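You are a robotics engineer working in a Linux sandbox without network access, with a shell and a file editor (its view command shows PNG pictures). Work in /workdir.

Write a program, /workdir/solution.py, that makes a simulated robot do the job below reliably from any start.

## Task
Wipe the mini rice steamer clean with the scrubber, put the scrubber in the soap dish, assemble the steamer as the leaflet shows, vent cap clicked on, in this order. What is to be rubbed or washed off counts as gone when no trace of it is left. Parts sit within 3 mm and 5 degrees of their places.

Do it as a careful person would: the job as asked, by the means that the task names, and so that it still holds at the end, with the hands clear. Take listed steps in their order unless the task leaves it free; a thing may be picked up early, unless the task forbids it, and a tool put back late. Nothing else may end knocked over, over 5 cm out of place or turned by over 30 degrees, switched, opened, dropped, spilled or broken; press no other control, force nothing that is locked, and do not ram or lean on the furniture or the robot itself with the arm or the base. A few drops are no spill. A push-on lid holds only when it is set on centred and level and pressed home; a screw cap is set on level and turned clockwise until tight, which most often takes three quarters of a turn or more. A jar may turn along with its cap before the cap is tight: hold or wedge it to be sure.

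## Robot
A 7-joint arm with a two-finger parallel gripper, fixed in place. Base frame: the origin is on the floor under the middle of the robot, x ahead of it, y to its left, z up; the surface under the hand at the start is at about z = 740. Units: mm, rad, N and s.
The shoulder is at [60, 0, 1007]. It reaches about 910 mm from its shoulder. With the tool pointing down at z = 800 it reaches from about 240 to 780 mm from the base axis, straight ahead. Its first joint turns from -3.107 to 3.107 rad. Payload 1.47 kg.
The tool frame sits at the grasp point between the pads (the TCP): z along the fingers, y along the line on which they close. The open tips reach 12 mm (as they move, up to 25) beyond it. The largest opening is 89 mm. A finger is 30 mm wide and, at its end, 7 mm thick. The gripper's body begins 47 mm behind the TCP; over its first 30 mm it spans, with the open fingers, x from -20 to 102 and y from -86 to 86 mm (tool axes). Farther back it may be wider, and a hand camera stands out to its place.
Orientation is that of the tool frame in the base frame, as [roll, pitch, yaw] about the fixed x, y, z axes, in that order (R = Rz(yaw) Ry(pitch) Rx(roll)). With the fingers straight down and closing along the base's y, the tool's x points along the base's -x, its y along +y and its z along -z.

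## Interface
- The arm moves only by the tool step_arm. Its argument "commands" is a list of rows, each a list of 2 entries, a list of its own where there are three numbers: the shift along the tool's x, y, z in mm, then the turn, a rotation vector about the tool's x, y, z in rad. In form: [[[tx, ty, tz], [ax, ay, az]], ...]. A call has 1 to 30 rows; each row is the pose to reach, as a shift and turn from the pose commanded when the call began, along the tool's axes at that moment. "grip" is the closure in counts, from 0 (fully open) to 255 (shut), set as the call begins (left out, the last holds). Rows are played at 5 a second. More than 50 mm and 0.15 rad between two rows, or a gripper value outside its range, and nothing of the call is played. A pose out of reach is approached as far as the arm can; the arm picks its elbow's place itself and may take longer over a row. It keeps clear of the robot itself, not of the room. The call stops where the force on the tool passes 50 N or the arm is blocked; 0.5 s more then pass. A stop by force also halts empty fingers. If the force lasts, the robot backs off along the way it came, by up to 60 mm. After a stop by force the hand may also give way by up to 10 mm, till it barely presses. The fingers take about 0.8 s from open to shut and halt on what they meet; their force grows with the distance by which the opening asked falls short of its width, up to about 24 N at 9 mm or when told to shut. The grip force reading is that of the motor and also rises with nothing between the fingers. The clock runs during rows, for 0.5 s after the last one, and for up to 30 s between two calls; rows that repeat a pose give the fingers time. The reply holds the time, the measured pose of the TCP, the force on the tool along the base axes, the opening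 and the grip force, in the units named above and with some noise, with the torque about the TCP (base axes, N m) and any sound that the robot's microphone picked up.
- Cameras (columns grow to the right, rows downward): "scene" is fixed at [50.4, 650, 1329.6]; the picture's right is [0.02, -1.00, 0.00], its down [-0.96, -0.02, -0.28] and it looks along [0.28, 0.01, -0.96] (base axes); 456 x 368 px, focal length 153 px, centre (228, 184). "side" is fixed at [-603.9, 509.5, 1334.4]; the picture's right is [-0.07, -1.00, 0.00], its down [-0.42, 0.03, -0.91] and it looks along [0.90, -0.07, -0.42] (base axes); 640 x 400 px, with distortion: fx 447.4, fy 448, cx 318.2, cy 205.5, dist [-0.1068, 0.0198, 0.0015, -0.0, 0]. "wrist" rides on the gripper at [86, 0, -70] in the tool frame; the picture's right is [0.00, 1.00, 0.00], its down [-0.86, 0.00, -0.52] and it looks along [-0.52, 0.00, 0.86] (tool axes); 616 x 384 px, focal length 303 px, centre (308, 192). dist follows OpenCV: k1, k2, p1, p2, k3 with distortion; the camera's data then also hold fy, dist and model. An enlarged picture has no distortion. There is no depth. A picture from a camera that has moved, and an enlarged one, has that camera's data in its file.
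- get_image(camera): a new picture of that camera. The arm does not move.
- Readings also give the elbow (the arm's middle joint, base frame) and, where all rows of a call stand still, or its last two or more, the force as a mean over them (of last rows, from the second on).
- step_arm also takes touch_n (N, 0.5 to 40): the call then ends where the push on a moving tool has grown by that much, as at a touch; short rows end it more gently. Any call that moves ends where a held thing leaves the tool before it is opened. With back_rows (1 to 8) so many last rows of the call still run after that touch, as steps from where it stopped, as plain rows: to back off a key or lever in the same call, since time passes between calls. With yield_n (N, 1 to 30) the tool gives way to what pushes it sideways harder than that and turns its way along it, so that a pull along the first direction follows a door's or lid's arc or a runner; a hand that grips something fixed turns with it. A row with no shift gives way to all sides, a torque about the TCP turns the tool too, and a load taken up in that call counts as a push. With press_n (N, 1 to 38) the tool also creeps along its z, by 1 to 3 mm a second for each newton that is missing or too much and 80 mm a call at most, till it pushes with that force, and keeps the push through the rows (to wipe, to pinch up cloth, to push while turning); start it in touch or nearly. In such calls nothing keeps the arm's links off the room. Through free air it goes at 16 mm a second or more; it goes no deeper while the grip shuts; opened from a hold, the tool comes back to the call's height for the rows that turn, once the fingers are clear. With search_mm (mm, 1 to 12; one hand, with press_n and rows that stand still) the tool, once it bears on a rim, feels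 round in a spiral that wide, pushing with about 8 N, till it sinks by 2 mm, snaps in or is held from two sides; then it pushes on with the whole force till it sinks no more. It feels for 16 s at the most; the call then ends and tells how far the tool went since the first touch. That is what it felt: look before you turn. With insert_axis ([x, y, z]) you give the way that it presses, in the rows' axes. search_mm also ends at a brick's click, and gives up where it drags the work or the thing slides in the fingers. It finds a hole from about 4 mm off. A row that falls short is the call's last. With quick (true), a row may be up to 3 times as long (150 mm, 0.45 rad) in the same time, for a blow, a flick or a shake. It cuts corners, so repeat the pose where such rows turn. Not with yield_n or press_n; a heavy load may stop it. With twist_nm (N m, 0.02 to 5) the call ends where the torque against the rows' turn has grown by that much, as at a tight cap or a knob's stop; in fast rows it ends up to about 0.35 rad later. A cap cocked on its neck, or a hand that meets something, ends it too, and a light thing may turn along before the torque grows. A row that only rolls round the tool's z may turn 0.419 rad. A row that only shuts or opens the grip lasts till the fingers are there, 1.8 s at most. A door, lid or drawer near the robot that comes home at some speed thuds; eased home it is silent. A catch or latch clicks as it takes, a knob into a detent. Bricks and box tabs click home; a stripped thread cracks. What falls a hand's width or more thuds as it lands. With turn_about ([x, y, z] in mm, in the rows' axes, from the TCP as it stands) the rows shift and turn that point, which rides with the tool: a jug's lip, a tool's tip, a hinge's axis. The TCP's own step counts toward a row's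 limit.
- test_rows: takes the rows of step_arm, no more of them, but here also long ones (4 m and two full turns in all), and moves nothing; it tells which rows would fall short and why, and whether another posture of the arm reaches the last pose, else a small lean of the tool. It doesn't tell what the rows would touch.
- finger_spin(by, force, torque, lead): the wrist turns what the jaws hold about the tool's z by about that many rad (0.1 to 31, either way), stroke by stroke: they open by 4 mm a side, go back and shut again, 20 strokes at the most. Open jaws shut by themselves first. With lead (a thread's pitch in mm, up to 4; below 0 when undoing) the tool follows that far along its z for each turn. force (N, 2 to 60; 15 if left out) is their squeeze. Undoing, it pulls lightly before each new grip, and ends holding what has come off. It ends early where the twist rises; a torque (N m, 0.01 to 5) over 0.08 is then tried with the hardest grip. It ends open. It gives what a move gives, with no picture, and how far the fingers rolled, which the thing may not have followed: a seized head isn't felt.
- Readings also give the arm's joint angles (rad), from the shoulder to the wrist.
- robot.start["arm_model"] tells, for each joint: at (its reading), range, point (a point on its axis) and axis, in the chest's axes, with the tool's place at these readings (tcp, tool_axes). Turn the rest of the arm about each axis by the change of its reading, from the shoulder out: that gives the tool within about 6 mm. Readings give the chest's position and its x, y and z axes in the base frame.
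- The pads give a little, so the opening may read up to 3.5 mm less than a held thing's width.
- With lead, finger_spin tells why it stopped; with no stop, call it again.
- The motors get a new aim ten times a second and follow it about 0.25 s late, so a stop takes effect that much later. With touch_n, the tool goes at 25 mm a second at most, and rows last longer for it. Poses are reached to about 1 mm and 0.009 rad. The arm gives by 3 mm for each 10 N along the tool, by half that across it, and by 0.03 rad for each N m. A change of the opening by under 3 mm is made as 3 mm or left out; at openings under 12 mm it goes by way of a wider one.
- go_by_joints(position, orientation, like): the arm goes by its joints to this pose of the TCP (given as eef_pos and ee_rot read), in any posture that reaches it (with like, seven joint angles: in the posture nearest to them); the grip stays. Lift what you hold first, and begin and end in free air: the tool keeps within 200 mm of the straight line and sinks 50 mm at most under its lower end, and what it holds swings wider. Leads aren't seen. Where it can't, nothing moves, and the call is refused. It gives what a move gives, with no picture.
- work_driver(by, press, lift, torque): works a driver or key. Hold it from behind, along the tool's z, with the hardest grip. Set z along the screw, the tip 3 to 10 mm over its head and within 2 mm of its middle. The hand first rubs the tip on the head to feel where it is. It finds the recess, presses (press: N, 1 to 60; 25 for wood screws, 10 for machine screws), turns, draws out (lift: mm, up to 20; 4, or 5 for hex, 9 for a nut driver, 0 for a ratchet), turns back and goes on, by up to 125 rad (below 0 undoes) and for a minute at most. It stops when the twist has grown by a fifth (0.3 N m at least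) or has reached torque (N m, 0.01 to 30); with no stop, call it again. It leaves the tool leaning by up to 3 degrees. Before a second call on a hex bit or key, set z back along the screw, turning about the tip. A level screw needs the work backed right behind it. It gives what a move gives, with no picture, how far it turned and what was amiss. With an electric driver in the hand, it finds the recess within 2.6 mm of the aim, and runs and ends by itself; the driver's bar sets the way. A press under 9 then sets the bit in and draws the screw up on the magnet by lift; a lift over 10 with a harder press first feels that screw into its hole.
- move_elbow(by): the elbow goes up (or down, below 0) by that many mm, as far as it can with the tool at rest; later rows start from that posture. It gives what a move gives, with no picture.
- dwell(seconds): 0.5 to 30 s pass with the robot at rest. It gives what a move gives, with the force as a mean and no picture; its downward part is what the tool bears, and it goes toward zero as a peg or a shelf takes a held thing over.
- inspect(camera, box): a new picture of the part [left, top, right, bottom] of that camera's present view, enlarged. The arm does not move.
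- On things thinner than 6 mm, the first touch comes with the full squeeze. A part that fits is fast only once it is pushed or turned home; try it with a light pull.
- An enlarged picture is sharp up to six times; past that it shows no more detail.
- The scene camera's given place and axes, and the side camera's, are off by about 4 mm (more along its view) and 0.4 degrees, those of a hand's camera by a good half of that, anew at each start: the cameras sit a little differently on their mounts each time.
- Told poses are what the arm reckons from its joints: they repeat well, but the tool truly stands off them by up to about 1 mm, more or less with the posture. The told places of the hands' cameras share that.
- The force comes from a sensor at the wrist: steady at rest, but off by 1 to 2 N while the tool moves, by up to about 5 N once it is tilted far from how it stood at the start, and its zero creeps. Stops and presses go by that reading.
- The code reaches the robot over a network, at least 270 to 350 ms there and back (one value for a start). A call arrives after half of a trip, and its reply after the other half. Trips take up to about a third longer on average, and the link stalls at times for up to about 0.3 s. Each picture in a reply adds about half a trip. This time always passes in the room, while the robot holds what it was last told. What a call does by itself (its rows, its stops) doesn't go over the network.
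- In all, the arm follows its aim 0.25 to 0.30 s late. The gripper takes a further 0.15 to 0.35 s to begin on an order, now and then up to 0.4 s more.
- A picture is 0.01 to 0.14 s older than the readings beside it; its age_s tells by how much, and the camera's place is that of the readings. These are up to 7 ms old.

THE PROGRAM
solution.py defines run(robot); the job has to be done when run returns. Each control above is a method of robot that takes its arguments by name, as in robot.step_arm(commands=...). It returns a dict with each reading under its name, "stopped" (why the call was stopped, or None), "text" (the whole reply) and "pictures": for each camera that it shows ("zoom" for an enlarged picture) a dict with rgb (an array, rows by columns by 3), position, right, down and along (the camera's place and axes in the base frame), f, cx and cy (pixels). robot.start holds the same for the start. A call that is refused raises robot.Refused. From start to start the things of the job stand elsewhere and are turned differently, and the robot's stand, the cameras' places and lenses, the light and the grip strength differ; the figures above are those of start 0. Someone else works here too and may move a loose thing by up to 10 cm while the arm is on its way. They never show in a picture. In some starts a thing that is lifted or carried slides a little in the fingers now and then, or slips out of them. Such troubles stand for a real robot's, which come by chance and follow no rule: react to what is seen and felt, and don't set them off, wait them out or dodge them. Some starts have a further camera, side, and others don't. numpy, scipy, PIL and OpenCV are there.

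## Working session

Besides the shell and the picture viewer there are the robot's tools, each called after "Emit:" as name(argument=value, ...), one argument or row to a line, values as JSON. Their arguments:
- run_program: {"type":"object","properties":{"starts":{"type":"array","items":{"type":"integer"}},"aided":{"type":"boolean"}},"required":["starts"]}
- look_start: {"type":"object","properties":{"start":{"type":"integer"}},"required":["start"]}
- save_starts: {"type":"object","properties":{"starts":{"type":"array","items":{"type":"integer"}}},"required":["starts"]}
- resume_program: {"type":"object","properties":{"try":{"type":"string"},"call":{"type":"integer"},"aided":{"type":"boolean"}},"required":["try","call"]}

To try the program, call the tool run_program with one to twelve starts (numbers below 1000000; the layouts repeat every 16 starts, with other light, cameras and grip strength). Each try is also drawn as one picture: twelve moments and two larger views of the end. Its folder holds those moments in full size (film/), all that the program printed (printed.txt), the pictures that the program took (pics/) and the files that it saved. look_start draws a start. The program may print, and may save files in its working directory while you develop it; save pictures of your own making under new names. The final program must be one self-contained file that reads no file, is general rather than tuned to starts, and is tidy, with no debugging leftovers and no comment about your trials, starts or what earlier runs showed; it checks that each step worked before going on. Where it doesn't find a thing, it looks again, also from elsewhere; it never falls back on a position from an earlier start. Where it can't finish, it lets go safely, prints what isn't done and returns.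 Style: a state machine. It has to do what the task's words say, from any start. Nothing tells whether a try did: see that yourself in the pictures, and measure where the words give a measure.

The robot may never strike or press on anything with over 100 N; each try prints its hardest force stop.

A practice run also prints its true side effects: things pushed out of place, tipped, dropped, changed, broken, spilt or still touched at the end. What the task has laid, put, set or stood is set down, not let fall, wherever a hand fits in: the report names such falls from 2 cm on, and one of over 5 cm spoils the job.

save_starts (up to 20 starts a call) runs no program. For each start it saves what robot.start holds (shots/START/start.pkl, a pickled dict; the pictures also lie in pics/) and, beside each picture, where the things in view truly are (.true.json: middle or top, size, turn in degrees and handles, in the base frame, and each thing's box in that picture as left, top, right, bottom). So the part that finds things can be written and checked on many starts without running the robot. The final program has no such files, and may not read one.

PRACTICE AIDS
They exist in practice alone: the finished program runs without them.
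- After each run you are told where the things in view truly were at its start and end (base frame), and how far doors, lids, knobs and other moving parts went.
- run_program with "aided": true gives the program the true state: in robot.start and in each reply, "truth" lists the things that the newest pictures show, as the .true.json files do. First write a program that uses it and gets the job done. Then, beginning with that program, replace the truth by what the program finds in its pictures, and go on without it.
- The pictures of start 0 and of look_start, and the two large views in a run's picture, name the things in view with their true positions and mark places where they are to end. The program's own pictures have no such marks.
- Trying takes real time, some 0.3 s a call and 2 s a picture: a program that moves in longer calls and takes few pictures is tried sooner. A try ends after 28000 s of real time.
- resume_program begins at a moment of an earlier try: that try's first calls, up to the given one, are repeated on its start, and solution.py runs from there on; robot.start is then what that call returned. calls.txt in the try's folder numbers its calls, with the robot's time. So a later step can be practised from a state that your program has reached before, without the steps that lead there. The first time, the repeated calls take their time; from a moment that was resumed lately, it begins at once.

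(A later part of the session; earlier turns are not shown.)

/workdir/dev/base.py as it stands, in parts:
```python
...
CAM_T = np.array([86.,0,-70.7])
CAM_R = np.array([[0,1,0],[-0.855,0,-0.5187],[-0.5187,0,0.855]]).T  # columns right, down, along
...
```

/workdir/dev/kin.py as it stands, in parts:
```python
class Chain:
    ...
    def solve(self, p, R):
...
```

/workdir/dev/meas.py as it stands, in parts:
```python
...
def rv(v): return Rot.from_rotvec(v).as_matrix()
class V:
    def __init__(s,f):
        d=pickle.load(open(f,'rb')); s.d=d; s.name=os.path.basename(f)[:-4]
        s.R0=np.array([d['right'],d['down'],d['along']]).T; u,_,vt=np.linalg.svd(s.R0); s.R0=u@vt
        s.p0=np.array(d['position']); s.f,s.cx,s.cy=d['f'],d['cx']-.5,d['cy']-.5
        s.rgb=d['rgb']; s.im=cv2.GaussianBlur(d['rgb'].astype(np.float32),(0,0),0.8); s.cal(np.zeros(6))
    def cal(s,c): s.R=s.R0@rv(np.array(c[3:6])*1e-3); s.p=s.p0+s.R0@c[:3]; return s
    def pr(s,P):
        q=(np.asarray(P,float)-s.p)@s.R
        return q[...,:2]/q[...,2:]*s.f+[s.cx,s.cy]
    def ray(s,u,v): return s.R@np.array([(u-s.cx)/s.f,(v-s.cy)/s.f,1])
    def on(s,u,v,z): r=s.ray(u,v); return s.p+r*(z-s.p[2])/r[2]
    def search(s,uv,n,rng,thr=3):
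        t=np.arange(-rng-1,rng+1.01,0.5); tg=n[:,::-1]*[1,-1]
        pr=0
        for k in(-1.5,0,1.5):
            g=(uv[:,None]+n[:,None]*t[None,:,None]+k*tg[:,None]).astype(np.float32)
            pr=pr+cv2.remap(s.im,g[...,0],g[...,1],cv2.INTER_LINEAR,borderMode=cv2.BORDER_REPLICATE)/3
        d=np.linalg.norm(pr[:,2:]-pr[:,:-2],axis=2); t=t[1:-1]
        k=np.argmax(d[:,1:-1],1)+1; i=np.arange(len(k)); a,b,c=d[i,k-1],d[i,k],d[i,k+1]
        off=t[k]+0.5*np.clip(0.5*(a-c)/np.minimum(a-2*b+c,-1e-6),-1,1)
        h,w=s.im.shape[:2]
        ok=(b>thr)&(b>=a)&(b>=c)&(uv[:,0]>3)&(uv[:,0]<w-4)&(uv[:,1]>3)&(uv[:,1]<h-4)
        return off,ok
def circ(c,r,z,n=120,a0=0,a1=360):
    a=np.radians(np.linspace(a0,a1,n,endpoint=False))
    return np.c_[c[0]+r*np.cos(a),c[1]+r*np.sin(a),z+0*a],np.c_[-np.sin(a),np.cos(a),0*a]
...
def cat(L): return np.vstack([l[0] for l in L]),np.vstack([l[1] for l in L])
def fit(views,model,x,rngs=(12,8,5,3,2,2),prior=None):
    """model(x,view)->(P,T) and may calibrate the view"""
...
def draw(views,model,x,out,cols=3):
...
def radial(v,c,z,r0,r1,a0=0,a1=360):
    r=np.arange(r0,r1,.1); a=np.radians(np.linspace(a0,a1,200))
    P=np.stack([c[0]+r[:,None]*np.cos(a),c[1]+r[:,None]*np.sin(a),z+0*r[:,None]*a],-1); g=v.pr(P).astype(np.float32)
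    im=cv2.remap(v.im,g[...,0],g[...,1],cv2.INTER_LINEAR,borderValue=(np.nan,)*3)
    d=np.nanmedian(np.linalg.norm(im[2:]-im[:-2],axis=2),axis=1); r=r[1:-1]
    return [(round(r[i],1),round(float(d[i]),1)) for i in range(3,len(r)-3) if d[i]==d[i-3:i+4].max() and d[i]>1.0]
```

View /workdir/v/a.png

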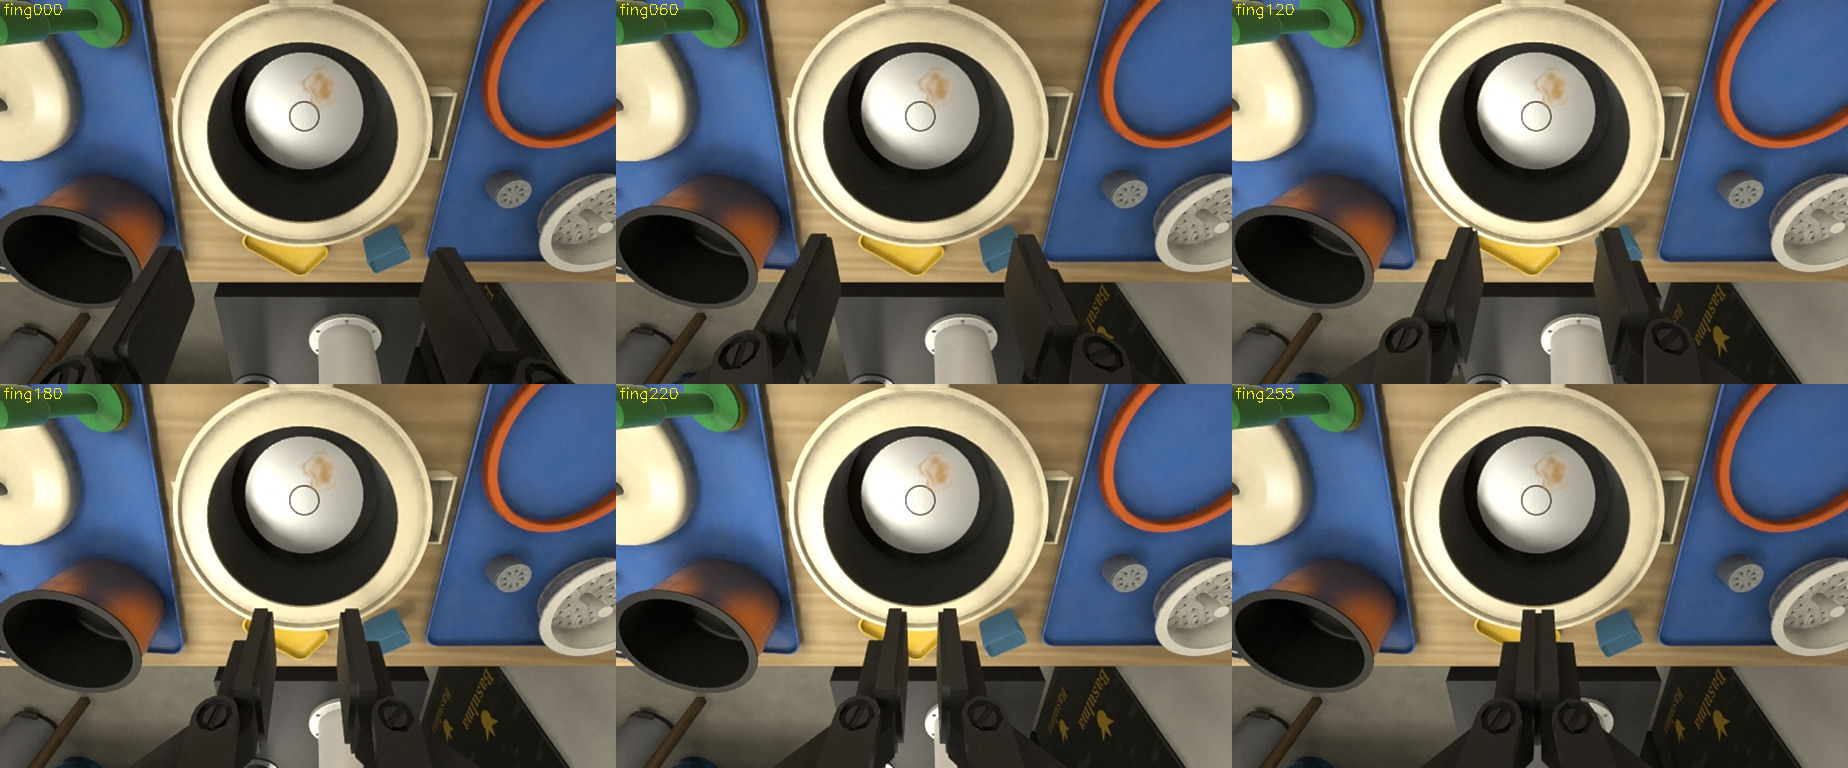

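```bash
cd /workdir/dev; cat > m1.py <<'EOF'
from meas import *
D='/workdir/runs/005_start1/'
vs=[V(f) for f in sorted(glob.glob(D+'cal*.pkl'))]
for v in vs: print(v.name,v.d['R'].T@(v.p0-v.d['p']), Rot.from_matrix((v.d['R'].T@v.R0).T@(vs[0].d['R'].T@vs[0].R0)).as_rotvec()*1000)
def vis(v,PT):
    P,T=PT; t=(860-P[:,2])/(v.p0[2]-P[:,2]); Q=P+(v.p0-P)*t[:,None]
    k=np.hypot(Q[:,0]-470,Q[:,1]-65)<64
    return k
c0=[470.2,65.3]
for v in vs: v.k1=vis(v,circ(c0,56,786)); v.k2=vis(v,circ(c0,13,786,30))
def sel(PT,k): return PT[0][k],PT[1][k]
def model(x,v):
    c=x[:2]+(x[16+3*vs.index(v):][:2] if len(x)>16 else 0); v.cal(np.r_[x[10:16]])
    return cat([circ(c,x[2],x[3]),sel(circ(c,x[4],x[5]),v.k1),circ(c,x[8],x[9])])
x=fit(vs,model,[470.2,65.3,69.5,860,55.9,786,13,0,91.5,867.5,0,0,0,0,0,0],rngs=(10,6,4,3,2,2),prior=np.r_[[100]*7,.01,[100]*2,[10]*3,[20]*3])
print(x)
for v in vs:
    def m2(y,v): 
        z=x.copy(); z[:2]+=y[:2]; z[[3,5,9]]+=y[2]; return model(z,v)
    print(v.name,fit([v],m2,[0,0,0],rngs=(4,2)))
draw(vs[3:9],model,x,'../v/a.png')
EOF
python3 m1.py 2>&1 | grep -v Warn | paste -sd' ' | sed 's/cal/\ncal/g'
```

```text
cal00 [ 86.17   0.7  -70.2 ] [0. 0. 0.] 
cal01 [ 84.73  -0.2  -71.39] [-0.09  1.61  1.09] 
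cal02 [ 86.39  -0.75 -70.23] [-1.43  0.56 -1.36] 
cal03 [ 84.98   0.82 -70.94] [-0.75  0.47 -0.49] 
cal04 [ 86.87   0.06 -70.16] [-1.12  0.66  0.82] 
cal05 [ 85.    -0.65 -70.68] [-0.47  1.95 -0.18] 
cal06 [ 85.89  -1.06 -70.93] [ 0.41  1.54 -0.09] 
cal07 [ 84.64   0.36 -70.73] [-0.22  1.48 -0.64] 
cal08 [ 86.8   -0.38 -70.8 ] [-0.15  2.51 -0.24] 
cal09 [ 86.49   1.22 -70.37] [ 0.45 -0.66 -0.18] 
cal10 [ 85.18   0.38 -71.03] [ 0.5  -0.42 -0.48] 
cal11 [ 86.7   -0.46 -70.45] [-1.    1.39  0.16] 
cal12 [ 84.53   0.33 -70.41] [1.04 0.82 0.67] 
cal13 [ 86.72  -0.61 -70.74] [-0.32  1.78  0.94] med res 0.277935606498881 n 4222 [469.9   67.28  69.74 861.4   55.88 785.59  13.    -0.    91.75 866.54   0.92  -0.21   0.35   4.16  -3.28  -3.22] med res 0.2055621639605232 n 322 
cal00 [0.07 0.13 0.11] med res 0.21622901670821992 n 321 
cal01 [-0.07 -0.21 -0.15] med res 0.14251955549856973 n 318 
cal02 [-0.26 -0.09 -0.12] med res 0.15320068044359347 n 264 
cal03 [ 0.24 -0.    0.09] med res 0.16355615140089003 n 310 
cal04 [ 0.04 -0.05 -0.32] med res 0.12630995546678875 n 298 
cal05 [ 0.06 -0.01  0.  ] med res 0.11906909288268233 n 315 
cal06 [-0.1   0.14  0.41] med res 0.12049843294330179 n 298 
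cal07 [-0.13 -0.04  0.09] med res 0.1460548839528241 n 300 
cal08 [0.05 0.25 0.13] med res 0.2421531271473677 n 284 
cal09 [-0.07 -0.06  0.07] med res 0.2856224466366982 n 301 
cal10 [ 0.16  0.03 -0.17] med res 0.16171242942408975 n 334 
cal11 [ 0.04  0.04 -0.02] med res 0.11640598789142048 n 284 
cal12 [-0.2   0.1   0.07] med res 0.13571954347004145 n 266 
cal13 [ 0.04  0.06 -0.21]
```

```bash
cd /workdir/dev; python3 - <<'EOF'
s=open('meas.py').read()
s=s.replace("s.p0=np.array(d['position']);","s.p0=np.array(d['position'])\n        if TCP: s.p0=d['p']+d['R']@CAM_T; s.R0=d['R']@CAM_R\n        pass;")
s=s.replace("class V:","TCP=True\nCAM_T=np.array([85.7,0,-70.7]); CAM_R=rv([0,-np.arcsin(.517),0])@np.array([[0,-1.,0],[1,0,0],[0,0,1]])\nclass V:")
open('meas.py','w').write(s)
EOF
sed -i '/^for v in vs: print/d' m1.py; python3 m1.py 2>&1 | grep -v Warn | paste -sd' ' | sed 's/cal/\ncal/g'
```

```text
med res 0.2980574336207622 n 4211 [469.42  68.48  69.6  860.79  55.75 785.15  13.     0.    91.61 865.81   0.99  -0.88   1.4    2.59  -3.85  -4.5 ] med res 0.197513870074353 n 322 
cal00 [ 0.2  -0.04  0.36] med res 0.24005279962198187 n 320 
cal01 [-0.04  0.04 -0.18] med res 0.1710162829335036 n 318 
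cal02 [ 0.16 -0.23 -0.03] med res 0.10872831447870754 n 263 
cal03 [ 0.19 -0.07  0.08] med res 0.15000878706248763 n 311 
cal04 [0.04 0.01 0.2 ] med res 0.15551060435897954 n 294 
cal05 [ 0.14 -0.16  0.19] med res 0.1151483046005944 n 315 
cal06 [-0.12 -0.    0.08] med res 0.10031257581415574 n 299 
cal07 [ 0.05 -0.17  0.01] med res 0.14672500481645187 n 302 
cal08 [-0.18  0.12 -0.05] med res 0.17380030141506553 n 286 
cal09 [-0.05  0.35 -0.08] med res 0.28308225978423696 n 300 
cal10 [-0.11 -0.04 -0.26] med res 0.173594997142353 n 334 
cal11 [-0.01 -0.   -0.21] med res 0.10512343913567901 n 286 
cal12 [-0.14  0.13 -0.2 ] med res 0.13119750068850852 n 265 
cal13 [-0.23 -0.06  0.08]
```

```bash
cd /workdir/dev; cat > m4.py <<'EOF'
from meas import *
np.set_printoptions(precision=1,suppress=True)
D='/workdir/runs/004_start1/'
CAL=np.array([0.99,-0.88,1.4,2.59,-3.85,-4.5])
_c={}
def G(n):
    if n not in _c: _c[n]=V(D+n+'.pkl').cal(CAL)
    return _c[n]
def uv(x,y): return 615-x%616,383-y%384
def tri(*obs):
    A=np.zeros((3,3));b=np.zeros(3)
    for n,x,y in obs:
        v=G(n); d=v.ray(*uv(x,y)); d/=np.linalg.norm(d); M=np.eye(3)-np.outer(d,d); A+=M; b+=M@v.p
    return np.linalg.solve(A,b)
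def on(n,x,y,z): return G(n).on(*uv(x,y),z)
def loc(P,c,yaw): a=np.radians(yaw); d=P-c; return np.array([d[0]*np.cos(a)+d[1]*np.sin(a),-d[0]*np.sin(a)+d[1]*np.cos(a),d[2]])
if __name__=='__main__':
    S=lambda P:loc(P,np.array([469.42,68.48,740]),-90)
    T,A,B='st_rail_top','st_rail_a','st_rail_b'
    print('shelf',S(tri((T,812,1415),(A,1471,1060))),S(tri((T,1036,1415),(A,1608,1060))))
    print('flange shoulder',S(tri((T,855,1323),(A,1501,937))),S(tri((T,995,1323),(A,1580,937))))
    print('flange top',S(tri((T,881,1317),(A,1518,911))),S(tri((T,968,1317),(A,1564,911))))
    print('plate top',S(tri((T,797,1267),(A,1471,897))),S(tri((T,1055,1267),(A,1610,897))))
    for z in (825,): print('flange back',S(on(T,855,1301,z)),'top back',S(on(T,881,1308,832)),'stem',S(on(T,904,1272,z)),S(on(T,947,1301,z)))
    T,A='st_pocket_top','st_pocket_a'
    print('pocket front',S(tri((T,759,221),(A,199,230))),S(tri((T,1071,221),(A,406,230))))
    z=tri((T,759,221),(A,199,230))[2]
    print('inner top',S(on(T,773,207,z)),S(on(T,1057,62,z)),'lower',S(on(T,783,205,z-4)),S(on(T,1047,68,z-4)))
    print('bottom',[S(on(A,205,286,zz)) for zz in (785,790,795)])
    T,A='st_top_fork','st_fork'
    print('prong',S(tri((T,877,696),(A,1569,1233))),S(tri((T,957,696),(A,1492,1233))),S(tri((T,877,462),(A,1572,1383))),S(tri((T,957,478),(A,1487,1371))))
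    print('chamfer end',S(tri((T,889,660),(A,1569,1278))),'floor',S(tri((T,917,657),(A,1568,1329))))
    L=lambda P:loc(P,np.array([500,401,744]),23)
    for n,c,z,r in (('lid_top',(1535,176),765,(80,100)),('lid_top',(1563,244),790,(5,24)),('pot_top',(308,1340),831,(50,80)),('ring_top',(308,570),760,(65,90)),('basket_top',(926,955),779,(3,80))):
        c=on(n,*c,z); print(n,c,[(float(a),b) for a,b in radial(G(n),c,z,*r)])
    print('socket',L(tri(('lid_top',1563,244),('lid_a',307,247))),'seat',L(tri(('lid_top',1561,241),('lid_a',307,279))))
    print('handle ends',L(on('lid_top',1460,176,800)),L(on('lid_top',1588,123,800)),L(on('lid_top',1520,136,800)),L(on('lid_top',1528,157,800)))
    print('handle feet',[L(on('lid_a',219,168,z)) for z in (770,775,780)],[L(on('lid_a',392,164,z)) for z in (770,775,780)])
    print('tab',[L(on('lid_top',1583,340,z)) for z in (750,760)],[L(on('lid_top',1616,326,z)) for z in (750,760)])
    print('post',tri(('basket_top',926,955),('basket_a',310,910)),'floor',tri(('basket_top',926,955),('basket_a',310,1005)))
    P=lambda P:loc(P,np.array([511,-338,744]),0)
    n='paddle_top'
    print('blade',[P(on(n,x,y,753)) for x,y in ((1310,462),(1316,484),(1440,585),(1460,586),(1509,580),(1545,530),(1540,480),(1530,464),(1343,400))])
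    print('handle',[P(on(n,x,y,757)) for x,y in ((1507,569),(1536,535),(1712,744),(1752,696),(1747,735))])
    print('blade z',P(tri((n,1310,462),('paddle_a',682,476))),P(tri((n,1450,586),('paddle_a',818,582))),'handle z',P(tri((n,1507,569),('paddle_a',884,561))))
    n='scrub_a'; v=G(n)
    for nm,x,y in (('top',918,1186),('topL',895,1186),('knobL',884,1203),('knobLb',886,1280),('shaft0',897,1297),('shaft1',899,1412),('headL',863,1432),('headL2',863,1443),('spongeL',865,1466)):
        d=v.ray(*uv(x,y)); c=np.array([549.,252]); t=((c-v.p[:2])@v.R[:2,2])/(d[:2]@v.R[:2,2]); Q=v.p+t*d; print(nm,round(np.hypot(*(Q[:2]-c)),1),round(Q[2]-744,1),end='; ')
    print()
    n='holder_top'; H=lambda P:loc(P,np.array([289,461,744]),-20)
    print('holder',[H(on(n,x,y,799)) for x,y in ((1061,797),(1042,790),(985,770),(832,1133),(850,1139),(912,1140),(857,1121),(1036,805),(979,786))])
    print('chan',[H(on(n,x,y,799)) for x,y in ((886,836),(903,842),(863,896),(881,904),(933,855),(927,869),(838,962),(855,969),(816,1021),(833,1026),(869,1021),(864,1037))])
    print('chan z',H(tri((n,863,896),('holder_a',958,515))),H(tri((n,838,962),('holder_a',900,515))),H(tri((n,832,1133),('holder_a',777,485))))
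    n='cup_top'; C=lambda P:loc(P,np.array([286,-38,740]),-147)
    print('cup',[C(on(n,x,y,788)) for x,y in ((850,1202),(867,1365),(1003,1455),(987,1292),(856,1209),(876,1360))])
    n='dish'; C=lambda P:loc(P,np.array([277,95,740]),52)
    print('dish',[C(on(n,x,y,754)) for x,y in ((1444,1274),(1636,1412),(1660,1188),(1418,1488),(1451,1279))])
EOF
python3 m4.py 2>&1 | grep -v Warn | sed 's/array(//g; s/)//g; s/  */ /g'
```

```text
shelf [-118.9 19.8 55.5] [-118.6 -19.6 55.7]
flange shoulder [-102.7 11.1 87.9] [-102.6 -10.9 88. ]
flange top [-101.8 6.6 96.4] [-101.7 -6.3 96.5]
plate top [-94.3 19.7 95.4] [-94. -19.4 95.6]
flange back [-99.2 11.4 85. ] top back [-100.4 7.1 92. ] stem [-94.6 3.6 85. ] [-99.1 -3.2 85. ]
pocket front [124.5 -29.9 78.9] [124.4 29.4 79. ]
inner top [121.8 -27.5 78.9] [94.2 26.3 78.9] lower [121.5 -26. 74.9] [95. 24.8 74.9]
bottom [[113.7, -30.7, 45. ], [118.6, -30.1, 50. ], [123.5, -29.4, 55. ]]
prong [-18.2 106.1 142.3] [-18.2 93.4 142.2] [ 18.8 106. 142.2] [ 16.2 93.3 142.3]
chamfer end [-12.8 106. 137.1] floor [-13. 105.7 125.9]
lid_top [502.1 394.4 765. ] [(89.9, 17.9, (93.4, 1.0, (93.8, 1.0]
lid_top [486.2 432.4 790. ] [(6.2, 3.0, (8.2, 2.3, (11.5, 19.9, (13.9, 15.0, (16.1, 2.2, (17.2, 2.4, (17.8, 2.7, (18.6, 2.6, (19.6, 2.3, (22.1, 1.4]
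pot_top [321.5 321.6 831. ] [(64.7, 18.3, (73.3, 12.2]
ring_top [ 511.8 -197.4 760. ] [(65.4, 1.2, (68.0, 1.8, (69.4, 2.0, (72.5, 7.1, (75.5, 8.1, (77.6, 5.1, (85.0, 14.4, (88.2, 1.1, (89.2, 1.1]
basket_top [ 331.4 -294.3 779. ] [(7.8, 15.9, (10.3, 1.4, (11.6, 1.2, (15.7, 1.3, (16.7, 1.4, (17.5, 1.3, (18.7, 1.6, (19.2, 1.7, (20.4, 1.6, (23.8, 1.1, (25.1, 1.3, (25.9, 1.1, (27.0, 1.6, (28.0, 1.9, (30.1, 2.2, (30.7, 2.0, (32.7, 1.2, (34.5, 1.2, (35.5, 1.5, (36.6, 1.4, (37.8, 2.0, (39.5, 1.3, (41.0, 2.1, (42.7, 1.8, (44.1, 2.4, (44.7, 2.4, (46.6, 2.8, (48.6, 2.4, (49.0, 2.4, (50.8, 1.4, (60.3, 12.7, (72.6, 41.1]
socket [-0.2 35.1 39.5] seat [ 0.1 34.9 23.9]
handle ends [ 36.5 -21.3 56. ] [-37.4 -21.4 56. ] [ -1.2 -28.8 56. ] [ -0.9 -16.9 56. ]
handle feet [[ 33.8, -21.9, 26. ], [ 33., -16., 31.], [ 32.3, -10.1, 36. ]] [[-33.8, -21.9, 26. ], [-33., -16., 31.], [-32.2, -10.1, 36. ]]
tab [[10.8, 99.9, 6. ], [10.5, 96.9, 16. ]] [[-11.8, 99.7, 6. ], [-11.4, 96.7, 16. ]]
post [ 331.2 -294.3 778.5] floor [ 331.5 -294.3 746.3]
blade [[-74.8, -19.4, 9. ], [-69.1, -23.4, 9. ], [-20. , -23.4, 9. ], [-15. , -19.7, 9. ], [-4.5, -8.8, 9. ], [-5.6, 10.2, 9. ], [-16.6, 21.1, 9. ], [-22.1, 23. , 9. ], [-79. , 1.8, 9. ]]
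handle [[-7. , -6.4, 13. ], [-6.7, 7.1, 13. ], [74.9, -8.2, 13. ], [75. , 10.8, 13. ], [81.4, 0.6, 13. ]]
blade z [-76.5 -19.7 2. ] [-17.8 -22.1 7.2] handle z [-7.1 -6.5 9.8]
top 1.3 128.1; topL 9.2 128.0; knobL 13.2 121.5; knobLb 13.0 90.1; shaft0 9.0 82.6; shaft1 8.8 26.2; headL 24.1 15.1; headL2 24.4 8.8; spongeL 23.9 -4.6; 
holder [[-11.8, -28.4, 55. ], [ -8.7, -28.4, 55. ], [ 0.3, -28.2, 55. ], [ 2.7, 30.8, 55. ], [-0.1, 30.7, 55. ], [-8.9, 27.6, 55. ], [-0.2, 27.8, 55. ], [ -8.7, -26. , 55. ], [ 0.3, -25.7, 55. ]]
chan [[ 10.7, -13.8, 55. ], [ 8. , -13.8, 55. ], [10.8, -4.2, 55. ], [ 7.9, -4. , 55. ], [ 3.1, -13.6, 55. ], [ 3.2, -11.3, 55. ], [10.9, 6.4, 55. ], [ 8.1, 6.5, 55. ], [10.9, 15.9, 55. ], [ 8.2, 15.7, 55. ], [ 3.4, 13.1, 55. ], [ 3.3, 15.6, 55. ]]
chan z [11.1 1.4 55.7] [11. 1.1 55.5] [ 9.6 1. 71.2]
cup [[ -1.6, -26. , 48. ], [11.3, -0.2, 48. ], [-0.4, 25.9, 48. ], [-13.4, 0.2, 48. ], [ -1.8, -24.4, 48. ], [ 9.5, -0.1, 48. ]]
dish [[ 2.9, -34.1, 14. ], [-0.3, 37.3, 14. ], [-57.9, 1. , 14. ], [58.5, -0.2, 14. ], [ 2.8, -31.5, 14. ]]
```

```bash
cd /workdir/dev; cat > m5.py <<'EOF'
import pickle,json,glob,numpy as np,cv2
np.set_printoptions(precision=2,suppress=True,linewidth=200)
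spots={'scrubber':(0,0,120),'mini rice steamer':(0,-80,121),'wand dish':(0,0,0),'mini steamer pot':(69,0,87),'steam basket':(66,0,35),'sealing ring':(80,0,16),'mini steamer lid':(0,-50,28),'steam valve':(0,0,21),'drip cup':(0,0,35),'paddle holder':(-10,0,54),'vent cap':(0,0,27),'mini rice paddle':(0,0,10),'mat':(0,0,0),'wood':(0,0,0)}
out={}
for s in range(16):
    d=pickle.load(open(f'../shots/{s}/start.pkl','rb')); T={}
    for f in glob.glob(f'../shots/{s}/pics/*.true.json'):
        for t in json.load(open(f))['things']: T[t['name']]=t
    T['mat']=T['sealing ring']
    for cam in('wrist','scene'):
        p=d['pictures'][cam]; vis={t['name'] for t in json.load(open(f'../shots/{s}/pics/000_{cam}.true.json'))['things']}
        for n,o in spots.items():
            if n=='wood': t=T['mini rice steamer']; o=(135,60,0)
            elif n=='mat' and 'sealing ring' in vis: t=T[n]
            elif n not in vis: continue
            else: t=T[n]
            c=np.array(t.get('centre',t.get('top'))); c[2]=t.get('foot_top_z',[744])[0]; a=np.radians(t['yaw'])
            P=c+[o[0]*np.cos(a)-o[1]*np.sin(a),o[0]*np.sin(a)+o[1]*np.cos(a),o[2]]
            q=np.array([p['right'],p['down'],p['along']])@(P-p['position']); u,v=(q[:2]/q[2]*p['f']+[p['cx'],p['cy']]).astype(int)
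            h,w=p['rgb'].shape[:2]
            if 1<=u<w-1 and 1<=v<h-1:
                c=p['rgb'][v-1:v+2,u-1:u+2].reshape(-1,3).mean(0)+5
                out.setdefault((n,cam),[]).append((np.log(c[0]/c[1]),np.log(c[2]/c[1]),c.max()))
for k in sorted(out):
    a=np.array(out[k]); print('%-30s'%(k[0]+' '+k[1]),len(a),'RG',np.percentile(a[:,0],[8,50,92]),'BG',np.percentile(a[:,1],[8,50,92]),'V',np.percentile(a[:,2],[8,50,92]).round())
EOF
python3 m5.py
```

```text
drip cup scene                 16 RG [-0.48 -0.41 -0.29] BG [0.13 0.21 0.25] V [102. 111. 125.]
drip cup wrist                 15 RG [-0.5  -0.4  -0.36] BG [0.14 0.21 0.26] V [104. 115. 135.]
mat scene                      16 RG [-0.45 -0.41 -0.34] BG [0.41 0.47 0.5 ] V [115. 130. 150.]
mat wrist                      16 RG [-0.47 -0.41 -0.38] BG [0.43 0.47 0.5 ] V [115. 135. 154.]
mini rice paddle scene         16 RG [-0.04  0.    0.05] BG [-0.06  0.    0.07] V [114. 139. 169.]
mini rice paddle wrist         14 RG [-0.02  0.02  0.04] BG [-0.09 -0.05 -0.03] V [140. 163. 182.]
mini rice steamer scene        16 RG [0.03 0.06 0.1 ] BG [-0.22 -0.16 -0.14] V [167. 191. 219.]
mini rice steamer wrist        16 RG [0.01 0.05 0.08] BG [-0.22 -0.15 -0.12] V [171. 207. 239.]
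mini steamer lid scene         16 RG [0.   0.05 0.08] BG [-0.18 -0.14 -0.08] V [175. 208. 243.]
mini steamer lid wrist         9 RG [-0.01  0.04  0.06] BG [-0.19 -0.14 -0.09] V [198. 227. 256.]
mini steamer pot scene         16 RG [-0.11 -0.03  0.02] BG [-0.06  0.06  0.18] V [ 50.  74. 114.]
mini steamer pot wrist         6 RG [-0.06 -0.01  0.02] BG [-0.07 -0.03  0.05] V [ 71.  98. 153.]
paddle holder scene            16 RG [-0.13 -0.04  0.04] BG [-0.01  0.04  0.25] V [ 68. 103. 127.]
paddle holder wrist            4 RG [-0.04 -0.02 -0.  ] BG [-0.05  0.02  0.04] V [126. 151. 205.]
scrubber scene                 16 RG [-0.6  -0.47 -0.38] BG [-0.59 -0.51 -0.35] V [124. 139. 158.]
scrubber wrist                 12 RG [-0.66 -0.57 -0.32] BG [-0.62 -0.55 -0.37] V [ 64. 120. 148.]
sealing ring scene             16 RG [0.04 0.38 0.6 ] BG [-0.4  -0.18  0.17] V [ 96. 123. 167.]
sealing ring wrist             16 RG [0.54 0.64 0.68] BG [-0.56 -0.41 -0.24] V [103. 148. 180.]
steam basket scene             16 RG [-0.01  0.02  0.06] BG [-0.08 -0.04 -0.01] V [114. 159. 177.]
steam basket wrist             14 RG [-0.02  0.02  0.05] BG [-0.11 -0.06 -0.03] V [ 67. 174. 196.]
steam valve scene              16 RG [0.43 0.66 0.81] BG [0.05 0.16 0.26] V [134. 150. 175.]
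steam valve wrist              6 RG [0.8  0.91 1.05] BG [-0.11 -0.04 -0.  ] V [173. 196. 241.]
vent cap scene                 16 RG [-0.05 -0.02  0.03] BG [-0.06  0.01  0.04] V [101. 109. 131.]
vent cap wrist                 15 RG [-0.07 -0.02  0.03] BG [-0.08 -0.01  0.02] V [101. 115. 129.]
wand dish scene                16 RG [0.17 0.19 0.23] BG [-1.19 -1.12 -0.99] V [157. 188. 205.]
wand dish wrist                13 RG [0.13 0.19 0.22] BG [-1.17 -1.01 -0.79] V [175. 205. 227.]
wood scene                     16 RG [0.   0.06 0.16] BG [-0.3  -0.18 -0.07] V [ 26. 109. 201.]
wood wrist                     16 RG [-0.02  0.08  0.17] BG [-0.32 -0.23 -0.05] V [ 29. 109. 149.]
```

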